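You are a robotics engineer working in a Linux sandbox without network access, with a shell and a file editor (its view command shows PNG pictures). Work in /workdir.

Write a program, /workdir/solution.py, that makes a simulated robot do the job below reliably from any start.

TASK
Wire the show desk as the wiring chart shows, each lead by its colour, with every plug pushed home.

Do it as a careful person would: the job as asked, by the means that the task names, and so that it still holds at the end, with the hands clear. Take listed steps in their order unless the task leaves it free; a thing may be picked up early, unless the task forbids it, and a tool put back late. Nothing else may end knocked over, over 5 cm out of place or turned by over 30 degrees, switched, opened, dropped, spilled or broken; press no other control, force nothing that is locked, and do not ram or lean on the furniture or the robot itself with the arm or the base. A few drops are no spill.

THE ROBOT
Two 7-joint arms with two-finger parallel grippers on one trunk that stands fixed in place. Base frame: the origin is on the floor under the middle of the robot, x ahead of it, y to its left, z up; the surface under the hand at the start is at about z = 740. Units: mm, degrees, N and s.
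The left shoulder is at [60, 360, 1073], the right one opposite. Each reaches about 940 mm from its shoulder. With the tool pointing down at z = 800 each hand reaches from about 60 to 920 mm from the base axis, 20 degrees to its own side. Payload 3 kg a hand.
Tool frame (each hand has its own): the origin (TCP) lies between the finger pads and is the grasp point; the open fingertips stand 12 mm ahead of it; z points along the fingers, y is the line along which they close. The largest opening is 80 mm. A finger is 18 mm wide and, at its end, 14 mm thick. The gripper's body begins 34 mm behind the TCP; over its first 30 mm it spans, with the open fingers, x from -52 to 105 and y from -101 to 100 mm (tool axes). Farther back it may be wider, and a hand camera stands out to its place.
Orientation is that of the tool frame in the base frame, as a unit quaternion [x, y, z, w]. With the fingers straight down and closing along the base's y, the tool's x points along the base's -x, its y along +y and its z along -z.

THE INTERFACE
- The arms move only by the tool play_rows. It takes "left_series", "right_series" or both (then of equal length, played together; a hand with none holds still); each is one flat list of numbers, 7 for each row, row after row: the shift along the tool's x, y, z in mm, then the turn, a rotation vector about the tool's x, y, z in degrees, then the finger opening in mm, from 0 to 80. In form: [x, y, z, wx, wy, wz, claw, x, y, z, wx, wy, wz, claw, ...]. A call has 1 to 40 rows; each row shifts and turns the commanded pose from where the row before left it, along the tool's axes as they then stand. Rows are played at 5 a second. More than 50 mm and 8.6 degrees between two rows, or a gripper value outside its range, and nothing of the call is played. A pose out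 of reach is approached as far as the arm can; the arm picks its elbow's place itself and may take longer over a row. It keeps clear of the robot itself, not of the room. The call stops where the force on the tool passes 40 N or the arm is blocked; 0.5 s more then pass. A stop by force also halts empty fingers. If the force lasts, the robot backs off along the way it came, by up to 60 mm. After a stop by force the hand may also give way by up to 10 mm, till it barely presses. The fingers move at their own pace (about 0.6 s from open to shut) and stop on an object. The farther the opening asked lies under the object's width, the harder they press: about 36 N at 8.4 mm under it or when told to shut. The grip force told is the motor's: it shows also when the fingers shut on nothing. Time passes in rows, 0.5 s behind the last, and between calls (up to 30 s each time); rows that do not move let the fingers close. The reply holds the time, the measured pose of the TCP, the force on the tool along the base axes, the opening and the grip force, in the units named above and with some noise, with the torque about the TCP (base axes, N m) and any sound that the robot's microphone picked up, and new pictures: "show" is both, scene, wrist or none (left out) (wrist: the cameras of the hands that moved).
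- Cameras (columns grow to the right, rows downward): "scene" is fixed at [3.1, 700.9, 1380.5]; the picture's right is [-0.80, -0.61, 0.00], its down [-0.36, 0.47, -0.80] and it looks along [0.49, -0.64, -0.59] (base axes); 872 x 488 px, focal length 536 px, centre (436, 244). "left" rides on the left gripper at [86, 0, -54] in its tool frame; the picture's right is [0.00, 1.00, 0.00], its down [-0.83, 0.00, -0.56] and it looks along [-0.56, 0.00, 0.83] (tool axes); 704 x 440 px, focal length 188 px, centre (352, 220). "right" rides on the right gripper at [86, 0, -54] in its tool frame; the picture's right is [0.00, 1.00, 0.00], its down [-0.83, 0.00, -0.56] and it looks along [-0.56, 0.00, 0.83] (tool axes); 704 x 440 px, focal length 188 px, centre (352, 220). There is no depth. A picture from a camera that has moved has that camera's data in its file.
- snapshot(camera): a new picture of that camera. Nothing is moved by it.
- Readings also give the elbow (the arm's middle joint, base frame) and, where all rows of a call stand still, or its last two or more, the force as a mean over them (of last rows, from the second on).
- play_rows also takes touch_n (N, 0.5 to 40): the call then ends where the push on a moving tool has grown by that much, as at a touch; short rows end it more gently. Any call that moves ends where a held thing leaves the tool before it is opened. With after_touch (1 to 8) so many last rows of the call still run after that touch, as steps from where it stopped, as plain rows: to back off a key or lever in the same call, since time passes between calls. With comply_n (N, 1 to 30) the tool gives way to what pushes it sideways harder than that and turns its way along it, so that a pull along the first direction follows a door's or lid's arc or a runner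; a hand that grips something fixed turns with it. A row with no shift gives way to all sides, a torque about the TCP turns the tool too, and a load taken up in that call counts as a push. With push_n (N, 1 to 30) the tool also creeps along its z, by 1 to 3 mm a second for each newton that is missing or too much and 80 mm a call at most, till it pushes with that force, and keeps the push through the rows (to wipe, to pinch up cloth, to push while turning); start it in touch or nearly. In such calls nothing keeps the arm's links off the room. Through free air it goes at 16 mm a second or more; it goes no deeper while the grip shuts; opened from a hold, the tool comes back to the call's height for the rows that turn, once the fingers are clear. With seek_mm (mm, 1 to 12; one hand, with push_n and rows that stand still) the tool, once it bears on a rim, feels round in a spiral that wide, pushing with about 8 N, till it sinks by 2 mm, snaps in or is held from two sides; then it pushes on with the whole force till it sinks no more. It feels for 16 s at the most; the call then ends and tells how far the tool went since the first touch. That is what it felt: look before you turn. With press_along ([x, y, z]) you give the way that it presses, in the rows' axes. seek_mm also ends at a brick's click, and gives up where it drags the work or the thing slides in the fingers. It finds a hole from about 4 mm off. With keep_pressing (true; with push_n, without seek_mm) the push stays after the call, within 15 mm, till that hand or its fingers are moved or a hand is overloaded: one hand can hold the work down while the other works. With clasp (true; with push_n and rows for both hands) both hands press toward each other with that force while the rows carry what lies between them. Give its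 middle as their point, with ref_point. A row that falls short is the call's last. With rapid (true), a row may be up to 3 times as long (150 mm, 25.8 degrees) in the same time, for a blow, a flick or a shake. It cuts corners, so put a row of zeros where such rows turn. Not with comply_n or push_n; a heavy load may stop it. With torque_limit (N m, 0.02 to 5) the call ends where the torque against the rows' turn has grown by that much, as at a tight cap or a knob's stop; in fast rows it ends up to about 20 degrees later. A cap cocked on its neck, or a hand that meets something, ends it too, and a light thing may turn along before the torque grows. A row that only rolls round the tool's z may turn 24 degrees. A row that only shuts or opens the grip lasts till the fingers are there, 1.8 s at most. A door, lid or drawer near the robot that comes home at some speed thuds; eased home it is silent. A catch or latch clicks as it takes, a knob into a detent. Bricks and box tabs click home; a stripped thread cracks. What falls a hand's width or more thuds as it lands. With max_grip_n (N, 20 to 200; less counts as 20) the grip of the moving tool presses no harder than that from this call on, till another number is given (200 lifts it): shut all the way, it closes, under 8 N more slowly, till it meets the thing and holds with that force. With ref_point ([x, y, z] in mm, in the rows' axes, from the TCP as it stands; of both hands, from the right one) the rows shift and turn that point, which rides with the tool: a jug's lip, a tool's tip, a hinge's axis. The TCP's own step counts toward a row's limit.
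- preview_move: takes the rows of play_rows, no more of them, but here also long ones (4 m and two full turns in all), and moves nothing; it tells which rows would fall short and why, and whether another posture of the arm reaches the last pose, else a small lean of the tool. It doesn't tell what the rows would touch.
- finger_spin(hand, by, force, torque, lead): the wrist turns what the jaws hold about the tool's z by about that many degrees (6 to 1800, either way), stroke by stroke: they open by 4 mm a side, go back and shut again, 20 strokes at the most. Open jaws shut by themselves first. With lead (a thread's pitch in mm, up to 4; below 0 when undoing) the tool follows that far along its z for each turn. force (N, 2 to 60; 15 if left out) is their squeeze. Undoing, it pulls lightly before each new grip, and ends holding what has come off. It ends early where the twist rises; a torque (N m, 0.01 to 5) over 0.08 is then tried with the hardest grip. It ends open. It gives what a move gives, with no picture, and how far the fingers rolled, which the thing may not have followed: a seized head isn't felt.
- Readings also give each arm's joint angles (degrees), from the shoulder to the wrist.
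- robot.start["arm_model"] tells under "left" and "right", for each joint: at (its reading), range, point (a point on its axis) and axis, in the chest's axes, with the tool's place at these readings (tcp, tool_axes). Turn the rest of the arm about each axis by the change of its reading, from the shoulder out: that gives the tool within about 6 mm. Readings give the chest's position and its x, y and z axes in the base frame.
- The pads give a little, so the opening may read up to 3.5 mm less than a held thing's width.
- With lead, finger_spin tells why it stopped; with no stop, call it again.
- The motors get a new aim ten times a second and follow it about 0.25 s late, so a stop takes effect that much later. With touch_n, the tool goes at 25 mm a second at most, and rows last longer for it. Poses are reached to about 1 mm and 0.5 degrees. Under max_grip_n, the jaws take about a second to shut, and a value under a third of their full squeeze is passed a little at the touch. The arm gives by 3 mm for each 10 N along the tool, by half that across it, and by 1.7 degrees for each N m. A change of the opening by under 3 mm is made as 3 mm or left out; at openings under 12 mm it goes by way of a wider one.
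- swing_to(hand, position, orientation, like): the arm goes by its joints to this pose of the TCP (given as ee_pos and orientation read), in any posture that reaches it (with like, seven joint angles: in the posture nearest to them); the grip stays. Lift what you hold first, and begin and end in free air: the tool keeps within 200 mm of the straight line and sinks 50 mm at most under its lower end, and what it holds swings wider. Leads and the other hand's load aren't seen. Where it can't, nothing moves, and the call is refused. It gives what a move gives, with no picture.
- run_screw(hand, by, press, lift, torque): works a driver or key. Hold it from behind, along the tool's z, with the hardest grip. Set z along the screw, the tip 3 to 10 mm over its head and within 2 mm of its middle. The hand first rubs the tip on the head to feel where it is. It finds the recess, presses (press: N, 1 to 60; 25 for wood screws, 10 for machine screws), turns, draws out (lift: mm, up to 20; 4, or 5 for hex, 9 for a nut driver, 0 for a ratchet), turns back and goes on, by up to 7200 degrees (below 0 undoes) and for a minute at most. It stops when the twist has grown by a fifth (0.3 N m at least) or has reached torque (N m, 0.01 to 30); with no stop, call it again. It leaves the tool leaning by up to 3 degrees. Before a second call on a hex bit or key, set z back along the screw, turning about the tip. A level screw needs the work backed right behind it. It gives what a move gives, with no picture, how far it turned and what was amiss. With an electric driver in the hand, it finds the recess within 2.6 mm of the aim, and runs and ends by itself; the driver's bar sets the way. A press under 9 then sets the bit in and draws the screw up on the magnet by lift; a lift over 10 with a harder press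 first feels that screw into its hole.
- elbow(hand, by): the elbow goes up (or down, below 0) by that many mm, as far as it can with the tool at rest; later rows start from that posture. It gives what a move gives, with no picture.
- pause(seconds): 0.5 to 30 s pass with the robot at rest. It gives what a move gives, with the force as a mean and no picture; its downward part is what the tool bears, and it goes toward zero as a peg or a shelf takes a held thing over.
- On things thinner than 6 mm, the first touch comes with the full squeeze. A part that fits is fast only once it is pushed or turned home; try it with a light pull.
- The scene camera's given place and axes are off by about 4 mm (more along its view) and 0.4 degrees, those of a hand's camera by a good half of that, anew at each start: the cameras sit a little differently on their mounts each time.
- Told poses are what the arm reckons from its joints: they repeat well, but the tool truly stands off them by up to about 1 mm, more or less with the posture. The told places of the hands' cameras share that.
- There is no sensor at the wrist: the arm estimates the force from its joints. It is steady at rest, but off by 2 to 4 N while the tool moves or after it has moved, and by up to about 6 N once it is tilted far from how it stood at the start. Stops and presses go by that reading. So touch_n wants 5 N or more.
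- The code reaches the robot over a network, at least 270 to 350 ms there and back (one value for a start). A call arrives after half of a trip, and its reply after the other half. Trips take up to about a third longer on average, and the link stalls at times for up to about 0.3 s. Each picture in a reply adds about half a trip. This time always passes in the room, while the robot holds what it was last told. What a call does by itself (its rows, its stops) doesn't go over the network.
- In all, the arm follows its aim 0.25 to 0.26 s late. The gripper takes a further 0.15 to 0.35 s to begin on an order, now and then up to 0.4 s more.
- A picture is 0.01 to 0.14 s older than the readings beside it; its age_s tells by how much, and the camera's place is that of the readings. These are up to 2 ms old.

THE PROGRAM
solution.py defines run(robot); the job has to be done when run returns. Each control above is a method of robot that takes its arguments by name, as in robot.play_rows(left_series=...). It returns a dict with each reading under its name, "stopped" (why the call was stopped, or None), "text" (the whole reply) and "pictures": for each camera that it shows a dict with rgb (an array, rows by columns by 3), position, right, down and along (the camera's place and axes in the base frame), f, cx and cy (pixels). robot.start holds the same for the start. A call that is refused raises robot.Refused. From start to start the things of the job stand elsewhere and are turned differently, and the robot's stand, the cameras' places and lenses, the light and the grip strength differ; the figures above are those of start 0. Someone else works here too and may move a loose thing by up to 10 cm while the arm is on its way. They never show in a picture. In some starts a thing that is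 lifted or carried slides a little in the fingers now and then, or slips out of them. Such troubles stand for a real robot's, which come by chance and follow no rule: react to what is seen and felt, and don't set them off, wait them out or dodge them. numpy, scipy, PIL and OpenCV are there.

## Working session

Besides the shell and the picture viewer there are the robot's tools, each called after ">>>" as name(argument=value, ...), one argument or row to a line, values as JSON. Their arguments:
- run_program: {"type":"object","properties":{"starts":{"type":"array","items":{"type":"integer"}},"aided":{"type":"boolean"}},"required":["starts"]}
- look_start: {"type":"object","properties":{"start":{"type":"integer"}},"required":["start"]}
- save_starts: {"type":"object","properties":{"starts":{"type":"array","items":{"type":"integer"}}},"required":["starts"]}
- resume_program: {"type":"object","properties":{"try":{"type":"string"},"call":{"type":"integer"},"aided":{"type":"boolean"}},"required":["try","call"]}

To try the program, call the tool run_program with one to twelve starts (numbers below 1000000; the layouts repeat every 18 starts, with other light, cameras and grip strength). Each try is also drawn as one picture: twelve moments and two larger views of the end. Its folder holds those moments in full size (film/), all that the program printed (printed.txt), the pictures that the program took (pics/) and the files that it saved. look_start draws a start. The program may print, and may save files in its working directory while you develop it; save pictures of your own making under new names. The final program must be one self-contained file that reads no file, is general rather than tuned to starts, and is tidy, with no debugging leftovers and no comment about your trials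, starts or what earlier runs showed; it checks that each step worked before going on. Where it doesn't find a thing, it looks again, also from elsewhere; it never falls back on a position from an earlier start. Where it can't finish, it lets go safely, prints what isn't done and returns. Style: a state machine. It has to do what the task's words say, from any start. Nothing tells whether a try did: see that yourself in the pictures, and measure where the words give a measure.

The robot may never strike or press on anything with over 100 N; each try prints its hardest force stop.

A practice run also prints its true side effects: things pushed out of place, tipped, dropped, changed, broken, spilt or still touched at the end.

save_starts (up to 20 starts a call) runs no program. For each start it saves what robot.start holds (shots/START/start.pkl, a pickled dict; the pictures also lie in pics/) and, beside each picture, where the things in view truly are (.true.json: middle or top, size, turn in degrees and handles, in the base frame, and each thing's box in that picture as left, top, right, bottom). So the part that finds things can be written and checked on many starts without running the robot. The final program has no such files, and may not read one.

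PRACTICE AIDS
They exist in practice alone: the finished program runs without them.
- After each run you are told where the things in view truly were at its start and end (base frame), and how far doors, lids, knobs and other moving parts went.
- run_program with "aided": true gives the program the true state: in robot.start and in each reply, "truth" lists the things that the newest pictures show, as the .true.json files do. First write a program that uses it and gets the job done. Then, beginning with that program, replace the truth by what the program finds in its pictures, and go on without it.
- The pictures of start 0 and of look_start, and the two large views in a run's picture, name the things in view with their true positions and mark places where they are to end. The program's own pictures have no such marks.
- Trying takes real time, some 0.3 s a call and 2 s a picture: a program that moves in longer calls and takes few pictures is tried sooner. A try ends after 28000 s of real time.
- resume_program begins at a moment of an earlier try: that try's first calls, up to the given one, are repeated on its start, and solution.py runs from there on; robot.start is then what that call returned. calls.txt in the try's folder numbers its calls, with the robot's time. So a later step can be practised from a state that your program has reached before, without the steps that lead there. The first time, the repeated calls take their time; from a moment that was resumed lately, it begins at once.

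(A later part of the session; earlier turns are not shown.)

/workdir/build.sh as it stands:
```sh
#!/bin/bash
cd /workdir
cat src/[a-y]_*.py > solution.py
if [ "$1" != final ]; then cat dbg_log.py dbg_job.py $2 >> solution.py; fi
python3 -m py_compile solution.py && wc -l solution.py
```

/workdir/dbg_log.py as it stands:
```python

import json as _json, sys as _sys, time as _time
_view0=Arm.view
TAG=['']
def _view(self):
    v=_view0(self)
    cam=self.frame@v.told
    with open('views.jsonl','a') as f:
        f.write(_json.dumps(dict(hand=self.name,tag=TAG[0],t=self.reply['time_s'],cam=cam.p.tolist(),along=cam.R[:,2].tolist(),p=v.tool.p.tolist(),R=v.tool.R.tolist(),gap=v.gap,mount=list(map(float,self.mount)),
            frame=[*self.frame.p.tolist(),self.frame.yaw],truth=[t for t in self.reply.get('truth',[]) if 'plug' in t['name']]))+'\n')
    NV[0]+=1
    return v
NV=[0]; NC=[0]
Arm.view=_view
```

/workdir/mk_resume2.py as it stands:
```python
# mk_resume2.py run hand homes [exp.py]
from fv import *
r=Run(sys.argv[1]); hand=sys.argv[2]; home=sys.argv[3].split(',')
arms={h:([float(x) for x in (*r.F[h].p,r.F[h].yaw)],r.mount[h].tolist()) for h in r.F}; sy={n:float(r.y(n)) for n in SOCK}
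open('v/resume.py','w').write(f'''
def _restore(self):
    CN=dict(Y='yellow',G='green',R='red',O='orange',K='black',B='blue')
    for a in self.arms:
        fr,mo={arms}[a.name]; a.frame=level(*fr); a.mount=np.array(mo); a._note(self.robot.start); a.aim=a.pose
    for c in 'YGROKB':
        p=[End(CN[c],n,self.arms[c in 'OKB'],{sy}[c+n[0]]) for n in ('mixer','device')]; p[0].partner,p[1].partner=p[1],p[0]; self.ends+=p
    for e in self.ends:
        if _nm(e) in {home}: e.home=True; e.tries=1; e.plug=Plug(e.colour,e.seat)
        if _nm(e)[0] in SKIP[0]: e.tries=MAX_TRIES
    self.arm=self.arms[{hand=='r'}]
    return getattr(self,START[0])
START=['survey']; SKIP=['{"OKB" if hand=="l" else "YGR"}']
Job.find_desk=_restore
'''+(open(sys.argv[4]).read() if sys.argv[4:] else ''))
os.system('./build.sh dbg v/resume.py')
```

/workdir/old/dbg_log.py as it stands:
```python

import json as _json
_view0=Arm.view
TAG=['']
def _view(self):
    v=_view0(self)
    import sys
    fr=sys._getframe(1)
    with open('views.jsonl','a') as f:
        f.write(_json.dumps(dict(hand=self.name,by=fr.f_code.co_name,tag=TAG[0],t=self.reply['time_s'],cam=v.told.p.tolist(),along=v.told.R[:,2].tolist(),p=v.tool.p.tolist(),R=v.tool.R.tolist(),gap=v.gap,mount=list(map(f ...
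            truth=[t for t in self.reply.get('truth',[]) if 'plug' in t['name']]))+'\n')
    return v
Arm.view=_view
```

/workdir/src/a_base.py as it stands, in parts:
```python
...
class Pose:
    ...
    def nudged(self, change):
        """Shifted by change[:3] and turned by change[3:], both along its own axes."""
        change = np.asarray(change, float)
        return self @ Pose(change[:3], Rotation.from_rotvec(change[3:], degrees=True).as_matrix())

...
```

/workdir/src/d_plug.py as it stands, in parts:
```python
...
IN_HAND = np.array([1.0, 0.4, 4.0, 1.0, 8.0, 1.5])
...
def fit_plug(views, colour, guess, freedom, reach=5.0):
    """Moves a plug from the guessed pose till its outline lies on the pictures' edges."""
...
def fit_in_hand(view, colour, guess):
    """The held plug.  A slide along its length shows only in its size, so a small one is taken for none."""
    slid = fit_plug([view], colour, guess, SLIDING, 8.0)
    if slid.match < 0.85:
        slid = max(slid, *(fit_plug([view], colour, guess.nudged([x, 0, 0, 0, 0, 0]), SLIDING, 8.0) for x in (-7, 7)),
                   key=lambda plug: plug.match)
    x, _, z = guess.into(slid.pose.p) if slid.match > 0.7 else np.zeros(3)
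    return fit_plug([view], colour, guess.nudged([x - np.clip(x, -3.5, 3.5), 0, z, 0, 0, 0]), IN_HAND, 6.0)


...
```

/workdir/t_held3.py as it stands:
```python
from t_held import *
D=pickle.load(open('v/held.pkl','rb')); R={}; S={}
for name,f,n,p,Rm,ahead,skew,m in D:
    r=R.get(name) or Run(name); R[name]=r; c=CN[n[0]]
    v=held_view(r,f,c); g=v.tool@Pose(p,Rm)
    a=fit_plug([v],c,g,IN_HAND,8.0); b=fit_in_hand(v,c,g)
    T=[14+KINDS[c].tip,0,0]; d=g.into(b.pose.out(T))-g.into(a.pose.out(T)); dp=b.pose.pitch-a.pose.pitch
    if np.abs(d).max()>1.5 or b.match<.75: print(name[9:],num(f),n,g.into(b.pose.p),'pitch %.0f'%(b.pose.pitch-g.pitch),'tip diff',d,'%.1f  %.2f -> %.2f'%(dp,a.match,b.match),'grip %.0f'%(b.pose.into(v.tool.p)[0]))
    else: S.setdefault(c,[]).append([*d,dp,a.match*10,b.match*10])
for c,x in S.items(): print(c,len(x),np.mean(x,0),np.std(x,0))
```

```bash
cd /workdir && python3 - <<'E'
import re
p='src/d_plug.py'; s=open(p).read()
old='''    return fit_plug([view], colour, guess.nudged([x - np.clip(x, -3.5, 3.5), 0, z, 0, 0, 0]), IN_HAND, 6.0)
'''
new='''    slid = fit_plug([view], colour, guess.nudged([x - np.clip(x, -3.5, 3.5), 0, z, 0, 0, 0]), IN_HAND, 6.0)
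    stayed = fit_plug([view], colour, guess, IN_HAND, 8.0)
    return stayed if stayed.match > slid.match + 0.05 else slid
'''
assert old in s
open(p,'w').write(s.replace(old,new))
E
./build.sh final; awk 'length>120{print FILENAME": "FNR}' src/*.py; time python3 t_held3.py 2>&1 | tail -50
```

```text
1628 solution.py
10009 271 Om [ 14.5   0.5 -13.9] pitch 28 tip diff [ 7.   0.1 -2.8] 7.2  0.95 -> 0.95 grip -2
10009 296 Om [ 5.1  0.5 -0.2] pitch -1 tip diff [ 4.1 -0.1 -1.8] 0.3  1.00 -> 1.00 grip -12
2001 256 Km [ 0.1  0.3 -1. ] pitch -3 tip diff [0. 0. 0.] 0.0  0.65 -> 0.65 grip -2
20013 330 Km [ 0.1  0.2 -4.7] pitch -2 tip diff [ 0.2 -0.2 -3.4] -6.4  0.57 -> 0.98 grip -1
5012 70 Km [0.  0.1 0.2] pitch -2 tip diff [-0.  0.  0.] -0.0  0.71 -> 0.71 grip -2
6004 150 Km [ 0.1  0.5 -0.5] pitch -1 tip diff [ 0.  -0.2 -0.2] -0.3  0.71 -> 0.68 grip -2
8015 447 Km [ 0.2  0.2 -2.4] pitch -2 tip diff [0.4 1.2 1.9] 3.2  0.66 -> 0.84 grip -4
60004 286 Od [ 8.8  1.  -0.2] pitch 1 tip diff [ 7.4  0.  -2.9] 0.8  1.00 -> 1.00 grip -16
60004 295 Od [1.7 0.6 3.8] pitch 12 tip diff [  4.7   0.1 -13.2] -37.7  0.40 -> 0.37 grip 7
60006 353 Km [ 1.9  0.1 -1.5] pitch -3 tip diff [ 1.9 -0.1 -0.5] 1.6  0.69 -> 0.69 grip -5
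60007 187 Gm [ 4.  -0.7 -7. ] pitch 5 tip diff [ 2.7  0.1 -1.1] 1.1  0.97 -> 1.00 grip -7
60007 209 Gd [11.6 -0.8  2.1] pitch -2 tip diff [10.5  0.2 -4.3] 0.7  0.94 -> 0.99 grip -16
60008 389 Km [ 0.  -0.2  0.7] pitch 0 tip diff [-0.  0.  0.] 0.0  0.48 -> 0.48 grip -2
60014 374 Km [ 0.1 -0.  -0.7] pitch -2 tip diff [ 0.1 -0.  -0. ] 0.0  0.67 -> 0.67 grip -3
green 44 [ 0.1 -0.  -0.   0.   9.7  9.7] [0.2 0.  0.1 0.  0.3 0.3]
yellow 46 [ 0.  -0.  -0.   0.   9.5  9.5] [0.2 0.  0.1 0.  0.4 0.4]
red 46 [-0.  -0.   0.  -0.   9.6  9.6] [0.1 0.  0.  0.  0.3 0.3]
blue 46 [ 0.1  0.  -0.   0.   9.6  9.6] [0.1 0.  0.1 0.  0.2 0.2]
black 38 [ 0.1  0.  -0.   0.1  9.2  9.2] [0.  0.1 0.1 0.1 0.8 0.8]
orange 45 [ 0.1  0.  -0.   0.   9.8  9.8] [0.2 0.  0.1 0.  0.3 0.3]
real	1m3.432s
user	1m2.104s
sys	0m0.288s
```

```bash
cd /workdir && rm -rf old/src_053 && cp -r src old/src_053 && python3 mk_resume2.py 051_start60007 l Ym,Yd,Gm,Gd,Rm,Rd && cat lg.sh summ.sh && ls runs | tail -20
```

```text
1707 solution.py
#!/bin/bash
# compact log: lg.sh run [from to]
grep -v -e 'fit hover' -e 'choose cpu' -e 'find_' runs/$1/log.txt | sed -E -e 's/ cpu [0-9.]*//' -e 's/stopped in row [0-9]+ \((left|right) hand\)//' -e 's/,(1\.00|0\.9[0-9])\)/)/g' -e 's/ \| ([a-z]{3}[-+][0-9.]+\/[0-9.]+\/[0-9.]+ ?)* *->/ ->/' -e 's/ -> (choose|pick|lift|let_go)$//' -e 's/the force on the tool changed by as much as was asked.*/TOUCH/' -e 's/ +/ /g' | awk -v a=${2:-0} -v b=${3:-99999} '{t=($1 ~ /^[0-9.]+$/)?$1:t; if(t>=a && t<=b) print}' | cut -c1-220
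#!/bin/bash
# per-run event counts and odd lines
for r in runs/$1_*; do
 echo "== ${r#runs/} $(tail -2 $r/log.txt | head -1 | cut -d' ' -f1)s tugs=$(grep -c ' tug tcp' $r/log.txt) under=$(grep -c UNDER $r/log.txt) retreat=$(grep -c RETREAT $r/log.txt) tip=$(grep -c 'tip_over tcp' $r/log.txt) repush=$(grep -c 'square_up tcp' $r/log.txt) lay=$(grep -c 'lay_down tcp' $r/log.txt) missed=$(grep -c 'pick tcp.*let_go' $r/log.txt) doubt=$(grep -c 'pick tcp.*survey' $r/log.txt) search=$(grep -c 'survey v.*-> survey' $r/log.txt) $(tail -1 $r/log.txt)"
 grep '!' $r/log.txt | grep -v -e 'heard: snap' -e short | sed -E -e 's/stopped in row [0-9]+ \((left|right) hand\)//' -e 's/the force on the tool changed by as much as was asked.*/TOUCH/' -e 's/ +/ /g' | cut -c1-130
done
048_start40017
048_start40024
048_start40025
048_start40059
048_start40072
048_start40098
051_start60001
051_start60003
051_start60004
051_start60005
051_start60006
051_start60007
051_start60008
051_start60010
051_start60011
051_start60014
051_start60016
051_start60017
052_start60007
053_start60007
```

>>> resume_program(
  try="051_start60007",
  call=180,
)

```text
start 60007: the program ran to its end; ended at 537 s after 61 calls; force stops 0; side effects: none; picture: runs/054_start60007/film.png
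truly, at the start (base frame, mm): yellow lead middle [374.0, 105.0, 744.0]; yellow plug middle [503.0, 102.0, 746.0], turned -109.0 degrees; yellow plug middle [485.0, 43.0, 746.0], turned -103.0 degrees; green lead middle [356.0, 136.0, 745.0]; green plug middle [441.0, 231.0, 747.0], turned -57.0 degrees; green plug middle [479.0, 186.0, 747.0], turned -56.0 degrees; red lead middle [383.0, -40.0, 743.0]; red plug middle [513.0, -28.0, 747.0], turned -98.0 degrees; red plug middle [505.0, -88.0, 747.0], turned -98.0 degrees; orange lead middle [401.0, -348.0, 744.0]; orange plug middle [506.0, -276.0, 745.0], turned -68.0 degrees; orange plug middle [529.0, -331.0, 745.0], turned -68.0 degrees; black lead middle [400.0, -137.0, 743.0]; black plug middle [527.0, -156.0, 746.0], turned -112.0 degrees; black plug middle [505.0, -212.0, 746.0], turned -112.0 degrees; blue lead middle [313.0, -361.0, 743.0]
truly, at the end (base frame, mm): yellow lead middle [475.0, 120.0, 755.0]; yellow plug middle [580.0, 247.0, 772.0], turned -90.0 degrees; yellow plug middle [580.0, -10.0, 772.0], turned -90.0 degrees; green lead middle [476.0, 71.0, 768.0]; green plug middle [582.0, 201.0, 772.0], turned -90.0 degrees; green plug middle [582.0, -48.0, 772.0], turned -90.0 degrees; red lead middle [473.0, 14.0, 755.0]; red plug middle [591.0, 110.0, 772.0], turned -90.0 degrees; red plug middle [591.0, -86.0, 772.0], turned -90.0 degrees; orange lead middle [401.0, -348.0, 744.0]; orange plug middle [506.0, -276.0, 745.0], turned -68.0 degrees; orange plug middle [529.0, -331.0, 745.0], turned -68.0 degrees; black lead middle [400.0, -137.0, 743.0]; black plug middle [527.0, -156.0, 746.0], turned -112.0 degrees; black plug middle [505.0, -212.0, 746.0], turned -112.0 degrees; blue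 lead middle [313.0, -361.0, 743.0]
left: ['Om', 'Od', 'Km', 'Kd', 'Bm', 'Bd']
```

```bash
cd /workdir && ./lg.sh 054_start60007 | head -60; ./build.sh final
```

```text
396.8 _restore -> survey
408.9 survey v0 Ym= Yd= Gm= Gd(-18,343,28.4,21) Rm= Rd=
422.8 survey v3 Om(-88,-132,5.9,22) Od(-66,-188,6.1,22) Km(-68,-14,7.1,-30,0.86) Kd(-90,-68,6.3,-21) Bm(-157,-249,7.2,-24) Bd(-183,-299,6.6,-26)
412.9 choose Gd try2 at [-19.1 342.7 36.2] yaw 3 tilt 26 gap 32 cost 0.30 UNDER | Gd:0.3
437.2 pick tcp [-19.5 342.2 36. ] yaw 2.6 tilt 25.8 gap 15.5
 fit hand [2. 0.7 0.5] [ 0. -4.9 -0.3] m 1.00 v 7
 fit hand [ 1.7 0.7 -2.3] [-0.1 -6.2 -0.2] m 0.99 v 7
442.9 carry -> lay_down
 ! 449.2 [-191.9 332.8 20.3] F [-1.1, -1.1, 1.1] gap 15.2 [": TOUCH
451.3 lay_down tcp [-192. 332.8 20.3] yaw 52.3 tilt -5.2 gap 44.2
465.1 survey v8 Ym= Yd= Gm= Gd(-189,327,15.8,46,0.86) Rm= Rd=
465.1 choose Gd try3 at [-191.4 325.3 23.5] yaw 46 tilt 26 gap 25 cost 0.00 UNDER
476.5 pick tcp [-191.2 325.2 22.8] yaw 46.0 tilt 25.5 gap 15.2
 fit hand [0.1 0.4 0.1] [-0.5 0. -0.5] m 0.96 v 12
 fit hand [ 0. 0.4 -3.4] [-0.6 -0.1 -0.5] m 0.96 v 12
 ! 497.8 [-11.2 345.3 42.6] F [-2.2, -1.6, 0.0] gap 15.0 ['the left : [10.2, 0.2, 0.2]', 'heard: snap', ': sank; ']
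 ! short 498.9 [-11. 345.3 42.6] [7.3 0.6]
 ! short 500.0 [-11.1 345.3 42.6] [7.6 0.4]
500.0 push tcp [-11.1 345.3 42.6] yaw 0.0 tilt 1.9 gap 15.0 standoff -2.6
516.4 survey v13 Ym= Yd= Gm= Gd= Rm= Rd=
530.1 survey v16 Om(-88,-132,6.0,22) Od(-65,-188,6.2,22) Km(-69,-13,7.4,-35,0.79) Kd(-90,-68,6.5,-21) Bm(-157,-248,7.1,-24) Bd(-183,-299,6.6,-26)
536.7 finish -> None
END ['Om', 'Od', 'Km', 'Kd', 'Bm', 'Bd']
1628 solution.py
```

>>> run_program(
  starts=[70002,70003,70004,70005,70007,70008,70009,70010,70012,70013,70015,70017],
)

```text
start 70002: the program ran to its end; ended at 773 s after 341 calls; force stops 0; side effects: none; picture: runs/055_start70002/film.png
truly, at the start (base frame, mm): yellow lead middle [346.0, 232.0, 743.0]; yellow plug middle [472.0, 252.0, 746.0], turned -95.0 degrees; yellow plug middle [467.0, 192.0, 746.0], turned -95.0 degrees; green lead middle [334.0, 414.0, 743.0]; green plug middle [464.0, 411.0, 747.0], turned -105.0 degrees; green plug middle [449.0, 353.0, 747.0], turned -105.0 degrees; red lead middle [343.0, 100.0, 743.0]; red plug middle [473.0, 115.0, 747.0], turned -97.0 degrees; red plug middle [467.0, 55.0, 747.0], turned -97.0 degrees; orange lead middle [263.0, -58.0, 743.0]; orange plug middle [392.0, -38.0, 745.0], turned -94.0 degrees; orange plug middle [382.0, -99.0, 746.0], turned -96.0 degrees; black lead middle [374.0, -117.0, 743.0]; black plug middle [500.0, -100.0, 746.0], turned -97.0 degrees; black plug middle [497.0, -160.0, 746.0], turned -96.0 degrees; blue lead middle [337.0, -372.0, 743.0]
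truly, at the end (base frame, mm): yellow lead middle [430.0, 261.0, 755.0]; yellow plug middle [530.0, 396.0, 772.0], turned -88.0 degrees; yellow plug middle [530.0, 140.0, 772.0], turned -90.0 degrees; green lead middle [423.0, 230.0, 754.0]; green plug middle [532.0, 351.0, 772.0], turned -90.0 degrees; green plug middle [532.0, 102.0, 772.0], turned -90.0 degrees; red lead middle [423.0, 164.0, 756.0]; red plug middle [541.0, 260.0, 772.0], turned -90.0 degrees; red plug middle [541.0, 64.0, 772.0], turned -90.0 degrees; orange lead middle [414.0, -67.0, 755.0]; orange plug middle [530.0, 26.0, 772.0], turned -90.0 degrees; orange plug middle [530.0, -165.0, 772.0], turned -91.0 degrees; black lead middle [422.0, -135.0, 753.0]; black plug middle [531.0, -12.0, 772.0], turned -90.0 degrees; black plug middle [531.0, -255.0, 772.0], turned -90.0 degrees; blue lead middle [424.0, -215.0, 757.0]

start 70003: the program ran to its end; ended at 788 s after 343 calls; force stops 0; side effects: none; picture: runs/055_start70003/film.png
truly, at the start (base frame, mm): yellow lead middle [386.0, 191.0, 744.0]; yellow plug middle [508.0, 209.0, 746.0], turned -97.0 degrees; yellow plug middle [513.0, 150.0, 746.0], turned -93.0 degrees; green lead middle [363.0, 262.0, 744.0]; green plug middle [490.0, 310.0, 747.0], turned -79.0 degrees; green plug middle [485.0, 253.0, 747.0], turned -82.0 degrees; red lead middle [398.0, -25.0, 743.0]; red plug middle [502.0, 56.0, 747.0], turned -65.0 degrees; red plug middle [527.0, 2.0, 747.0], turned -65.0 degrees; orange lead middle [313.0, -148.0, 744.0]; orange plug middle [447.0, -145.0, 746.0], turned -102.0 degrees; orange plug middle [421.0, -202.0, 747.0], turned -99.0 degrees; black lead middle [408.0, -154.0, 744.0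]; black plug middle [507.0, -70.0, 746.0], turned -62.0 degrees; black plug middle [532.0, -125.0, 746.0], turned -64.0 degrees; blue lead middle [425.0, -259.0, 743.0]
truly, at the end (base frame, mm): yellow lead middle [475.0, 219.0, 755.0]; yellow plug middle [580.0, 347.0, 772.0], turned -89.0 degrees; yellow plug middle [580.0, 90.0, 772.0], turned -90.0 degrees; green lead middle [473.0, 176.0, 755.0]; green plug middle [582.0, 301.0, 772.0], turned -90.0 degrees; green plug middle [582.0, 52.0, 772.0], turned -91.0 degrees; red lead middle [473.0, 111.0, 756.0]; red plug middle [591.0, 210.0, 772.0], turned -90.0 degrees; red plug middle [591.0, 14.0, 772.0], turned -90.0 degrees; orange lead middle [465.0, -127.0, 754.0]; orange plug middle [580.0, -24.0, 772.0], turned -89.0 degrees; orange plug middle [580.0, -215.0, 772.0], turned -90.0 degrees; black lead middle [472.0, -181.0, 756.0]; black plug middle [581.0, -62.0, 772.0], turned -90.0 degrees; black plug middle [581.0, -305.0, 772.0], turned -91.0 degrees; blue lead middle [475.0, -266.0, 753.0]

start 70004: the program ran to its end; ended at 832 s after 371 calls; force stops 0; side effects: none; picture: runs/055_start70004/film.png
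truly, at the start (base frame, mm): yellow lead middle [404.0, 132.0, 743.0]; yellow plug middle [523.0, 179.0, 746.0], turned -82.0 degrees; yellow plug middle [532.0, 120.0, 746.0], turned -82.0 degrees; green lead middle [314.0, 254.0, 743.0]; green plug middle [433.0, 306.0, 747.0], turned -80.0 degrees; green plug middle [444.0, 247.0, 747.0], turned -80.0 degrees; red lead middle [363.0, 35.0, 744.0]; red plug middle [490.0, 76.0, 747.0], turned -83.0 degrees; red plug middle [491.0, 14.0, 747.0], turned -88.0 degrees; orange lead middle [326.0, -247.0, 745.0]; orange plug middle [414.0, -154.0, 746.0], turned -59.0 degrees; orange plug middle [447.0, -205.0, 746.0], turned -56.0 degrees; black lead middle [380.0, -42.0, 743.0]; black plug middle [508.0, -42.0, 746.0], turned -103.0 degrees; black plug middle [495.0, -101.0, 746.0], turned -104.0 degrees; blue lead middle [397.0, -240.0, 743.0]
truly, at the end (base frame, mm): yellow lead middle [476.0, 210.0, 755.0]; yellow plug middle [580.0, 347.0, 772.0], turned -90.0 degrees; yellow plug middle [580.0, 90.0, 772.0], turned -91.0 degrees; green lead middle [475.0, 189.0, 757.0]; green plug middle [582.0, 301.0, 772.0], turned -90.0 degrees; green plug middle [582.0, 52.0, 772.0], turned -90.0 degrees; red lead middle [474.0, 109.0, 755.0]; red plug middle [591.0, 210.0, 772.0], turned -90.0 degrees; red plug middle [591.0, 14.0, 772.0], turned -90.0 degrees; orange lead middle [465.0, -120.0, 754.0]; orange plug middle [580.0, -24.0, 772.0], turned -90.0 degrees; orange plug middle [581.0, -215.0, 772.0], turned -90.0 degrees; black lead middle [472.0, -183.0, 757.0]; black plug middle [581.0, -62.0, 772.0], turned -90.0 degrees; black plug middle [581.0, -305.0, 772.0], turned -90.0 degrees; blue lead middle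 [474.0, -265.0, 755.0]

start 70005: the program ran to its end; ended at 726 s after 324 calls; force stops 0; side effects: none; picture: runs/055_start70005/film.png
truly, at the start (base frame, mm): yellow lead middle [349.0, 195.0, 743.0]; yellow plug middle [477.0, 200.0, 746.0], turned -101.0 degrees; yellow plug middle [465.0, 141.0, 746.0], turned -101.0 degrees; green lead middle [285.0, 316.0, 743.0]; green plug middle [414.0, 303.0, 747.0], turned -109.0 degrees; green plug middle [395.0, 247.0, 747.0], turned -109.0 degrees; red lead middle [314.0, 76.0, 743.0]; red plug middle [446.0, 76.0, 747.0], turned -104.0 degrees; red plug middle [432.0, 17.0, 747.0], turned -103.0 degrees; orange lead middle [340.0, -218.0, 743.0]; orange plug middle [453.0, -159.0, 745.0], turned -76.0 degrees; orange plug middle [468.0, -217.0, 745.0], turned -76.0 degrees; black lead middle [349.0, -66.0, 743.0]; black plug middle [470.0, -23.0, 746.0], turned -84.0 degrees; black plug middle [477.0, -82.0, 746.0], turned -84.0 degrees; blue lead middle [337.0, -419.0, 743.0]
truly, at the end (base frame, mm): yellow lead middle [427.0, 216.0, 753.0]; yellow plug middle [530.0, 347.0, 772.0], turned -90.0 degrees; yellow plug middle [530.0, 90.0, 772.0], turned -90.0 degrees; green lead middle [423.0, 179.0, 754.0]; green plug middle [532.0, 301.0, 772.0], turned -89.0 degrees; green plug middle [532.0, 52.0, 772.0], turned -90.0 degrees; red lead middle [423.0, 114.0, 756.0]; red plug middle [541.0, 210.0, 772.0], turned -90.0 degrees; red plug middle [541.0, 14.0, 772.0], turned -90.0 degrees; orange lead middle [420.0, -129.0, 754.0]; orange plug middle [530.0, -24.0, 772.0], turned -90.0 degrees; orange plug middle [530.0, -214.0, 772.0], turned -92.0 degrees; black lead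 middle [422.0, -174.0, 754.0]; black plug middle [531.0, -62.0, 772.0], turned -90.0 degrees; black plug middle [531.0, -304.0, 771.0], turned -91.0 degrees; blue lead middle [424.0, -265.0, 756.0]

start 70007: the program ran to its end; ended at 987 s after 436 calls; force stops 0; side effects: none; picture: runs/055_start70007/film.png
truly, at the start (base frame, mm): yellow lead middle [332.0, 117.0, 744.0]; yellow plug middle [440.0, 187.0, 746.0], turned -70.0 degrees; yellow plug middle [458.0, 131.0, 746.0], turned -75.0 degrees; green lead middle [422.0, 337.0, 743.0]; green plug middle [548.0, 367.0, 747.0], turned -90.0 degrees; green plug middle [548.0, 307.0, 747.0], turned -90.0 degrees; red lead middle [352.0, 69.0, 745.0]; red plug middle [481.0, 54.0, 747.0], turned -105.0 degrees; red plug middle [467.0, 9.0, 747.0], turned -105.0 degrees; orange lead middle [371.0, -157.0, 743.0]; orange plug middle [498.0, -168.0, 745.0], turned -108.0 degrees; orange plug middle [479.0, -225.0, 745.0], turned -108.0 degrees; black lead middle [371.0, -33.0, 743.0]; black plug middle [499.0, -44.0, 746.0], turned -109.0 degrees; black plug middle [479.0, -101.0, 746.0], turned -109.0 degrees; blue lead middle [409.0, -342.0, 743.0]
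truly, at the end (base frame, mm): yellow lead middle [482.0, 215.0, 756.0]; yellow plug middle [580.0, 347.0, 772.0], turned -89.0 degrees; yellow plug middle [580.0, 90.0, 772.0], turned -90.0 degrees; green lead middle [473.0, 180.0, 753.0]; green plug middle [582.0, 301.0, 772.0], turned -90.0 degrees; green plug middle [582.0, 53.0, 772.0], turned -92.0 degrees; red lead middle [474.0, 105.0, 757.0]; red plug middle [591.0, 210.0, 772.0], turned -90.0 degrees; red plug middle [591.0, 14.0, 772.0], turned -90.0 degrees; orange lead middle [465.0, -120.0, 754.0]; orange plug middle [580.0, -24.0, 772.0], turned -89.0 degrees; orange plug middle [580.0, -215.0, 772.0], turned -91.0 degrees; black lead middle [472.0, -183.0, 756.0]; black plug middle [581.0, -62.0, 772.0], turned -90.0 degrees; black plug middle [581.0, -305.0, 772.0], turned -90.0 degrees; blue lead middle [473.0, -266.0, 755.0]

start 70008: the program ran to its end; ended at 764 s after 350 calls; force stops 0; side effects: none; picture: runs/055_start70008/film.png
truly, at the start (base frame, mm): yellow lead middle [463.0, 291.0, 743.0]; yellow plug middle [589.0, 315.0, 746.0], turned -93.0 degrees; yellow plug middle [586.0, 255.0, 746.0], turned -93.0 degrees; green lead middle [423.0, 429.0, 743.0]; green plug middle [553.0, 421.0, 747.0], turned -107.0 degrees; green plug middle [535.0, 363.0, 747.0], turned -107.0 degrees; red lead middle [466.0, 125.0, 743.0]; red plug middle [593.0, 155.0, 747.0], turned -90.0 degrees; red plug middle [593.0, 95.0, 747.0], turned -90.0 degrees; orange lead middle [385.0, -143.0, 744.0]; orange plug middle [504.0, -98.0, 746.0], turned -86.0 degrees; orange plug middle [514.0, -159.0, 745.0], turned -81.0 degrees; black lead middle [436.0, -75.0,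 743.0]; black plug middle [537.0, 7.0, 746.0], turned -64.0 degrees; black plug middle [560.0, -49.0, 746.0], turned -64.0 degrees; blue lead middle [456.0, -278.0, 743.0]
truly, at the end (base frame, mm): yellow lead middle [527.0, 316.0, 753.0]; yellow plug middle [630.0, 447.0, 772.0], turned -90.0 degrees; yellow plug middle [630.0, 190.0, 772.0], turned -90.0 degrees; green lead middle [523.0, 279.0, 754.0]; green plug middle [632.0, 401.0, 772.0], turned -90.0 degrees; green plug middle [632.0, 152.0, 772.0], turned -91.0 degrees; red lead middle [523.0, 213.0, 756.0]; red plug middle [641.0, 310.0, 772.0], turned -90.0 degrees; red plug middle [641.0, 114.0, 772.0], turned -90.0 degrees; orange lead middle [519.0, -38.0, 753.0]; orange plug middle [630.0, 76.0, 772.0], turned -90.0 degrees; orange plug middle [630.0, -115.0, 772.0], turned -90.0 degrees; black lead middle [526.0, -74.0, 756.0]; black plug middle [631.0, 38.0, 772.0], turned -90.0 degrees; black plug middle [631.0, -205.0, 772.0], turned -90.0 degrees; blue lead middle [524.0, -168.0, 756.0]

start 70009: the program ran to its end; ended at 917 s after 394 calls; force stops 0; side effects: none; picture: runs/055_start70009/film.png
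truly, at the start (base frame, mm): yellow lead middle [353.0, 236.0, 744.0]; yellow plug middle [483.0, 223.0, 746.0], turned -103.0 degrees; yellow plug middle [460.0, 171.0, 746.0], turned -107.0 degrees; green lead middle [357.0, 303.0, 744.0]; green plug middle [462.0, 377.0, 747.0], turned -67.0 degrees; green plug middle [487.0, 322.0, 747.0], turned -70.0 degrees; red lead middle [343.0, 112.0, 745.0]; red plug middle [462.0, 148.0, 749.0], turned 115.0 degrees; red plug middle [466.0, 95.0, 747.0], turned 76.0 degrees; orange lead middle [388.0, -136.0, 743.0]; orange plug middle [516.0, -145.0, 745.0], turned -108.0 degrees; orange plug middle [497.0, -202.0, 745.0], turned -108.0 degrees; black lead middle [419.0, -1.0, 743.0]; black plug middle [547.0, -6.0, 746.0], turned -106.0 degrees; black plug middle [532.0, -64.0, 746.0], turned -106.0 degrees; blue lead middle [380.0, -232.0, 743.0]
truly, at the end (base frame, mm): yellow lead middle [477.0, 276.0, 754.0]; yellow plug middle [580.0, 397.0, 772.0], turned -90.0 degrees; yellow plug middle [580.0, 140.0, 772.0], turned -89.0 degrees; green lead middle [473.0, 226.0, 755.0]; green plug middle [582.0, 351.0, 772.0], turned -90.0 degrees; green plug middle [582.0, 102.0, 772.0], turned -91.0 degrees; red lead middle [476.0, 177.0, 760.0]; red plug middle [591.0, 64.0, 772.0], turned 90.0 degrees; red plug middle [591.0, 260.0, 772.0], turned 90.0 degrees; orange lead middle [465.0, -69.0, 754.0]; orange plug middle [580.0, 26.0, 772.0], turned -90.0 degrees; orange plug middle [580.0, -165.0, 772.0], turned -90.0 degrees; black lead middle [476.0, -136.0, 756.0]; black plug middle [581.0, -12.0, 772.0], turned -90.0 degrees; black plug middle [581.0, -255.0, 772.0], turned -90.0 degrees; blue lead middle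 [474.0, -216.0, 755.0]

start 70010: the program ran to its end; ended at 726 s after 331 calls; force stops 0; side effects: none; picture: runs/055_start70010/film.png
truly, at the start (base frame, mm): yellow lead middle [375.0, 98.0, 743.0]; yellow plug middle [501.0, 122.0, 746.0], turned -93.0 degrees; yellow plug middle [498.0, 62.0, 746.0], turned -93.0 degrees; green lead middle [361.0, 310.0, 743.0]; green plug middle [488.0, 280.0, 747.0], turned -117.0 degrees; green plug middle [461.0, 226.0, 747.0], turned -117.0 degrees; red lead middle [373.0, -41.0, 743.0]; red plug middle [495.0, 6.0, 747.0], turned -82.0 degrees; red plug middle [503.0, -53.0, 747.0], turned -82.0 degrees; orange lead middle [319.0, -161.0, 743.0]; orange plug middle [445.0, -139.0, 745.0], turned -94.0 degrees; orange plug middle [441.0, -199.0, 745.0], turned -94.0 degrees; black lead middle [431.0, -169.0, 744.0]; black plug middle [552.0, -129.0, 746.0], turned -88.0 degrees; black plug middle [554.0, -190.0, 746.0], turned -88.0 degrees; blue lead middle [368.0, -326.0, 743.0]
truly, at the end (base frame, mm): yellow lead middle [477.0, 167.0, 753.0]; yellow plug middle [580.0, 297.0, 772.0], turned -89.0 degrees; yellow plug middle [580.0, 41.0, 772.0], turned -92.0 degrees; green lead middle [473.0, 128.0, 754.0]; green plug middle [582.0, 251.0, 772.0], turned -89.0 degrees; green plug middle [582.0, 2.0, 772.0], turned -91.0 degrees; red lead middle [473.0, 64.0, 756.0]; red plug middle [591.0, 160.0, 772.0], turned -90.0 degrees; red plug middle [591.0, -36.0, 772.0], turned -90.0 degrees; orange lead middle [466.0, -176.0, 754.0]; orange plug middle [580.0, -74.0, 772.0], turned -89.0 degrees; orange plug middle [581.0, -265.0, 772.0], turned -90.0 degrees; black lead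 middle [471.0, -234.0, 755.0]; black plug middle [581.0, -112.0, 772.0], turned -89.0 degrees; black plug middle [581.0, -355.0, 772.0], turned -90.0 degrees; blue lead middle [474.0, -315.0, 756.0]

start 70012: the program ran to its end; ended at 862 s after 399 calls; force stops 0; side effects: none; picture: runs/055_start70012/film.png
truly, at the start (base frame, mm): yellow lead middle [473.0, 303.0, 744.0]; yellow plug middle [595.0, 260.0, 746.0], turned -124.0 degrees; yellow plug middle [561.0, 210.0, 746.0], turned -124.0 degrees; green lead middle [482.0, 331.0, 744.0]; green plug middle [595.0, 395.0, 747.0], turned -78.0 degrees; green plug middle [612.0, 336.0, 747.0], turned -74.0 degrees; red lead middle [462.0, 93.0, 743.0]; red plug middle [584.0, 142.0, 747.0], turned -81.0 degrees; red plug middle [593.0, 83.0, 747.0], turned -81.0 degrees; orange lead middle [424.0, -70.0, 743.0]; orange plug middle [546.0, -31.0, 746.0], turned -86.0 degrees; orange plug middle [550.0, -90.0, 745.0], turned -86.0 degrees; black lead middle [526.0, -10.0, 743.0]; black plug middle [646.0, -54.0, 746.0], turned -123.0 degrees; black plug middle [613.0, -104.0, 746.0], turned -123.0 degrees; blue lead middle [521.0, -209.0, 743.0]
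truly, at the end (base frame, mm): yellow lead middle [578.0, 264.0, 752.0]; yellow plug middle [680.0, 397.0, 772.0], turned -90.0 degrees; yellow plug middle [680.0, 140.0, 772.0], turned -91.0 degrees; green lead middle [578.0, 235.0, 754.0]; green plug middle [682.0, 351.0, 772.0], turned -90.0 degrees; green plug middle [682.0, 102.0, 772.0], turned -91.0 degrees; red lead middle [573.0, 164.0, 756.0]; red plug middle [691.0, 260.0, 772.0], turned -90.0 degrees; red plug middle [691.0, 64.0, 772.0], turned -90.0 degrees; orange lead middle [565.0, -66.0, 755.0]; orange plug middle [680.0, 26.0, 772.0], turned -90.0 degrees; orange plug middle [680.0, -164.0, 772.0], turned -90.0 degrees; black lead middle [573.0, -144.0, 754.0]; black plug middle [681.0, -12.0, 772.0], turned -90.0 degrees; black plug middle [681.0, -255.0, 772.0], turned -90.0 degrees; blue lead middle [584.0, -203.0, 755.0]

start 70013: the program ran to its end; ended at 941 s after 412 calls; force stops 0; side effects: none; picture: runs/055_start70013/film.png
truly, at the start (base frame, mm): yellow lead middle [318.0, 252.0, 743.0]; yellow plug middle [441.0, 216.0, 746.0], turned -120.0 degrees; yellow plug middle [411.0, 164.0, 746.0], turned -120.0 degrees; green lead middle [345.0, 355.0, 743.0]; green plug middle [468.0, 397.0, 747.0], turned -85.0 degrees; green plug middle [474.0, 337.0, 747.0], turned -84.0 degrees; red lead middle [340.0, 58.0, 743.0]; red plug middle [468.0, 86.0, 747.0], turned -91.0 degrees; red plug middle [467.0, 26.0, 747.0], turned -91.0 degrees; orange lead middle [355.0, -142.0, 743.0]; orange plug middle [482.0, -152.0, 745.0], turned -107.0 degrees; orange plug middle [464.0, -209.0, 745.0], turned -109.0 degrees; black lead middle [298.0, -92.0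, 744.0]; black plug middle [410.0, -22.0, 746.0], turned -66.0 degrees; black plug middle [414.0, -62.0, 746.0], turned -68.0 degrees; blue lead middle [320.0, -254.0, 743.0]
truly, at the end (base frame, mm): yellow lead middle [428.0, 262.0, 756.0]; yellow plug middle [530.0, 397.0, 772.0], turned -88.0 degrees; yellow plug middle [530.0, 141.0, 772.0], turned -92.0 degrees; green lead middle [423.0, 231.0, 753.0]; green plug middle [532.0, 351.0, 772.0], turned -90.0 degrees; green plug middle [532.0, 103.0, 772.0], turned -91.0 degrees; red lead middle [423.0, 165.0, 757.0]; red plug middle [541.0, 260.0, 772.0], turned -90.0 degrees; red plug middle [541.0, 64.0, 772.0], turned -90.0 degrees; orange lead middle [417.0, -88.0, 753.0]; orange plug middle [530.0, 26.0, 772.0], turned -89.0 degrees; orange plug middle [530.0, -165.0, 772.0], turned -89.0 degrees; black lead middle [427.0, -123.0, 756.0]; black plug middle [531.0, -12.0, 772.0], turned -90.0 degrees; black plug middle [531.0, -255.0, 772.0], turned -91.0 degrees; blue lead middle [424.0, -215.0, 757.0]

start 70015: the program ran to its end; ended at 801 s after 363 calls; force stops 0; side effects: none; picture: runs/055_start70015/film.png
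truly, at the start (base frame, mm): yellow lead middle [374.0, 105.0, 744.0]; yellow plug middle [503.0, 102.0, 746.0], turned -109.0 degrees; yellow plug middle [485.0, 43.0, 746.0], turned -103.0 degrees; green lead middle [356.0, 136.0, 745.0]; green plug middle [441.0, 231.0, 747.0], turned -57.0 degrees; green plug middle [479.0, 186.0, 747.0], turned -56.0 degrees; red lead middle [383.0, -40.0, 743.0]; red plug middle [513.0, -28.0, 747.0], turned -98.0 degrees; red plug middle [505.0, -88.0, 747.0], turned -98.0 degrees; orange lead middle [401.0, -348.0, 744.0]; orange plug middle [506.0, -276.0, 745.0], turned -68.0 degrees; orange plug middle [529.0, -331.0, 745.0], turned -68.0 degrees; black lead middle [400.0, -137.0, 743.0]; black plug middle [527.0, -156.0, 746.0], turned -112.0 degrees; black plug middle [505.0, -212.0, 746.0], turned -112.0 degrees; blue lead middle [313.0, -361.0, 743.0]
truly, at the end (base frame, mm): yellow lead middle [475.0, 120.0, 754.0]; yellow plug middle [580.0, 247.0, 772.0], turned -90.0 degrees; yellow plug middle [580.0, -10.0, 772.0], turned -91.0 degrees; green lead middle [498.0, 75.0, 764.0]; green plug middle [582.0, -48.0, 772.0], turned 90.0 degrees; green plug middle [582.0, 201.0, 772.0], turned 91.0 degrees; red lead middle [474.0, 13.0, 755.0]; red plug middle [591.0, 110.0, 772.0], turned -90.0 degrees; red plug middle [591.0, -86.0, 772.0], turned -90.0 degrees; orange lead middle [470.0, -237.0, 753.0]; orange plug middle [580.0, -124.0, 772.0], turned -89.0 degrees; orange plug middle [581.0, -315.0, 772.0], turned -90.0 degrees; black lead middle [472.0, -285.0, 754.0]; black plug middle [581.0, -162.0, 772.0], turned -90.0 degrees; black plug middle [581.0, -405.0, 772.0], turned -90.0 degrees; blue lead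 middle [475.0, -369.0, 756.0]

start 70017: the program ran to its end; ended at 1075 s after 483 calls; force stops 0; side effects: none; picture: runs/055_start70017/film.png
truly, at the start (base frame, mm): yellow lead middle [428.0, 41.0, 745.0]; yellow plug middle [527.0, 123.0, 746.0], turned -65.0 degrees; yellow plug middle [553.0, 69.0, 746.0], turned -64.0 degrees; green lead middle [389.0, 245.0, 743.0]; green plug middle [518.0, 254.0, 747.0], turned -99.0 degrees; green plug middle [509.0, 194.0, 747.0], turned -99.0 degrees; red lead middle [444.0, -7.0, 743.0]; red plug middle [572.0, 24.0, 747.0], turned -89.0 degrees; red plug middle [572.0, -36.0, 747.0], turned -90.0 degrees; orange lead middle [419.0, -284.0, 743.0]; orange plug middle [542.0, -249.0, 745.0], turned -88.0 degrees; orange plug middle [544.0, -309.0, 745.0], turned -88.0 degrees; black lead middle [463.0, -116.0, 743.0]; black plug middle [590.0, -131.0, 746.0], turned -110.0 degrees; black plug middle [569.0, -188.0, 746.0], turned -110.0 degrees; blue lead middle [355.0, -409.0, 743.0]
truly, at the end (base frame, mm): yellow lead middle [526.0, 165.0, 755.0]; yellow plug middle [630.0, 297.0, 772.0], turned -90.0 degrees; yellow plug middle [630.0, 40.0, 772.0], turned -91.0 degrees; green lead middle [524.0, 137.0, 754.0]; green plug middle [632.0, 251.0, 772.0], turned -88.0 degrees; green plug middle [632.0, 2.0, 772.0], turned -90.0 degrees; red lead middle [524.0, 64.0, 755.0]; red plug middle [641.0, 160.0, 772.0], turned -90.0 degrees; red plug middle [641.0, -36.0, 772.0], turned -90.0 degrees; orange lead middle [515.0, -167.0, 754.0]; orange plug middle [630.0, -74.0, 772.0], turned -90.0 degrees; orange plug middle [631.0, -265.0, 772.0], turned -90.0 degrees; black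 lead middle [526.0, -223.0, 760.0]; black plug middle [631.0, -112.0, 772.0], turned -90.0 degrees; black plug middle [631.0, -355.0, 772.0], turned -90.0 degrees; blue lead middle [524.0, -315.0, 755.0]
```

```bash
cd /workdir && cp solution.py old/solution_055.py && for r in runs/055_*; do echo "$r: $(cat $r/printed.txt | tr '\n' '|') thuds=$(grep -ci thud $r/calls.txt)"; done; ls runs/055_start70002; head -c 600 runs/055_start70002/calls.txt; cat endpics.py; python3 endpics.py 055
```

```text
runs/055_start70002:  thuds=0
runs/055_start70003:  thuds=0
runs/055_start70004:  thuds=0
runs/055_start70005:  thuds=0
runs/055_start70007:  thuds=0
runs/055_start70008:  thuds=0
runs/055_start70009:  thuds=0
runs/055_start70010:  thuds=0
runs/055_start70012:  thuds=0
runs/055_start70013:  thuds=0
runs/055_start70015:  thuds=0
runs/055_start70017:  thuds=0
calls.txt
film
film.png
pics
printed.txt
solution.py
1 3.2 s swing_to
2 5.8 s swing_to
3 7.0 s play_rows
4 10.1 s swing_to
5 12.5 s swing_to
6 13.7 s play_rows
7 15.3 s swing_to
8 16.6 s play_rows
9 20.6 s swing_to
10 21.8 s play_rows
11 23.9 s swing_to
12 25.1 s play_rows
13 27.3 s swing_to
14 28.5 s play_rows
15 32.9 s swing_to
16 34.1 s play_rows
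17 36.2 s play_rows
18 41.2 s swing_to
19 43.6 s swing_to
20 46.4 s swing_to
21 47.7 s play_rows
22 49.3 s swing_to
23 50.6 s play_rows
24 54.3 s swing_to
25 55.5 s play_rows
26 57.4 s swing_to
27 58.6 s play_rows
28 60.4 s swing_to
29 61.7 s play_rows
30 65.7 s swing_to
31 67.0 s play_rows
32 69.1 sfrom dev import *
n=sys.argv[1]; TRUE={0:(545,0),1:(595,-47),2:(595,-47),3:(545,-47),4:(695,-96),5:(595,-47),6:(645,54),7:(595,3),8:(595,-96),9:(645,54),10:(695,3),11:(545,3),12:(695,-96),13:(595,-146),14:(645,-146),15:(645,-96),16:(695,-47),17:(545,-47)}
ims=[]
for d in sorted(glob.glob(f'runs/{n}_*')):
    s=int(d.split('start')[1]); F=level(*TRUE[s%18],740); V=[]
    for h in ('left','right'):
        for f in sorted(glob.glob(f'{d}/pics/*_{h}.png'),key=lambda f:int(os.path.basename(f).split('_')[0]))[-3:]:
            j=json.load(open(f[:-4]+'.json')); j['rgb']=np.array(Image.open(f).convert('RGB'))
            R=np.column_stack([j[k] for k in ('right','down','along')])@CAMR.T
            V.append(View(j,F,F.inverse()@Pose(np.array(j['position'])-R@[86,0,-54],R),80,np.zeros(6)))
    sc=1.0
    xs=np.arange(12,-215,-1/sc);ys=np.arange(450,-420,-1/sc)
    P=np.stack(np.broadcast_arrays(xs[:,None],ys,36.),-1)
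    best=np.zeros(P.shape,np.float32);bd=np.full(P.shape[:2],1e9)
    for v in V:
        dd=np.abs((P-v.camera.p)[...,1])+1e4*~v.sees(P); k=dd<bd
        best[k]=v.sample(v.rgb,P)[k]*140/np.median(v.grey[v.open]); bd[k]=dd[k]
    im=np.ascontiguousarray(np.clip(best,0,255).astype(np.uint8)); cv2.putText(im,str(s),(5,215),0,.7,(255,255,0),2); ims.append(im)
sheet(ims,'v/a.png',cols=2,rot=False)
```

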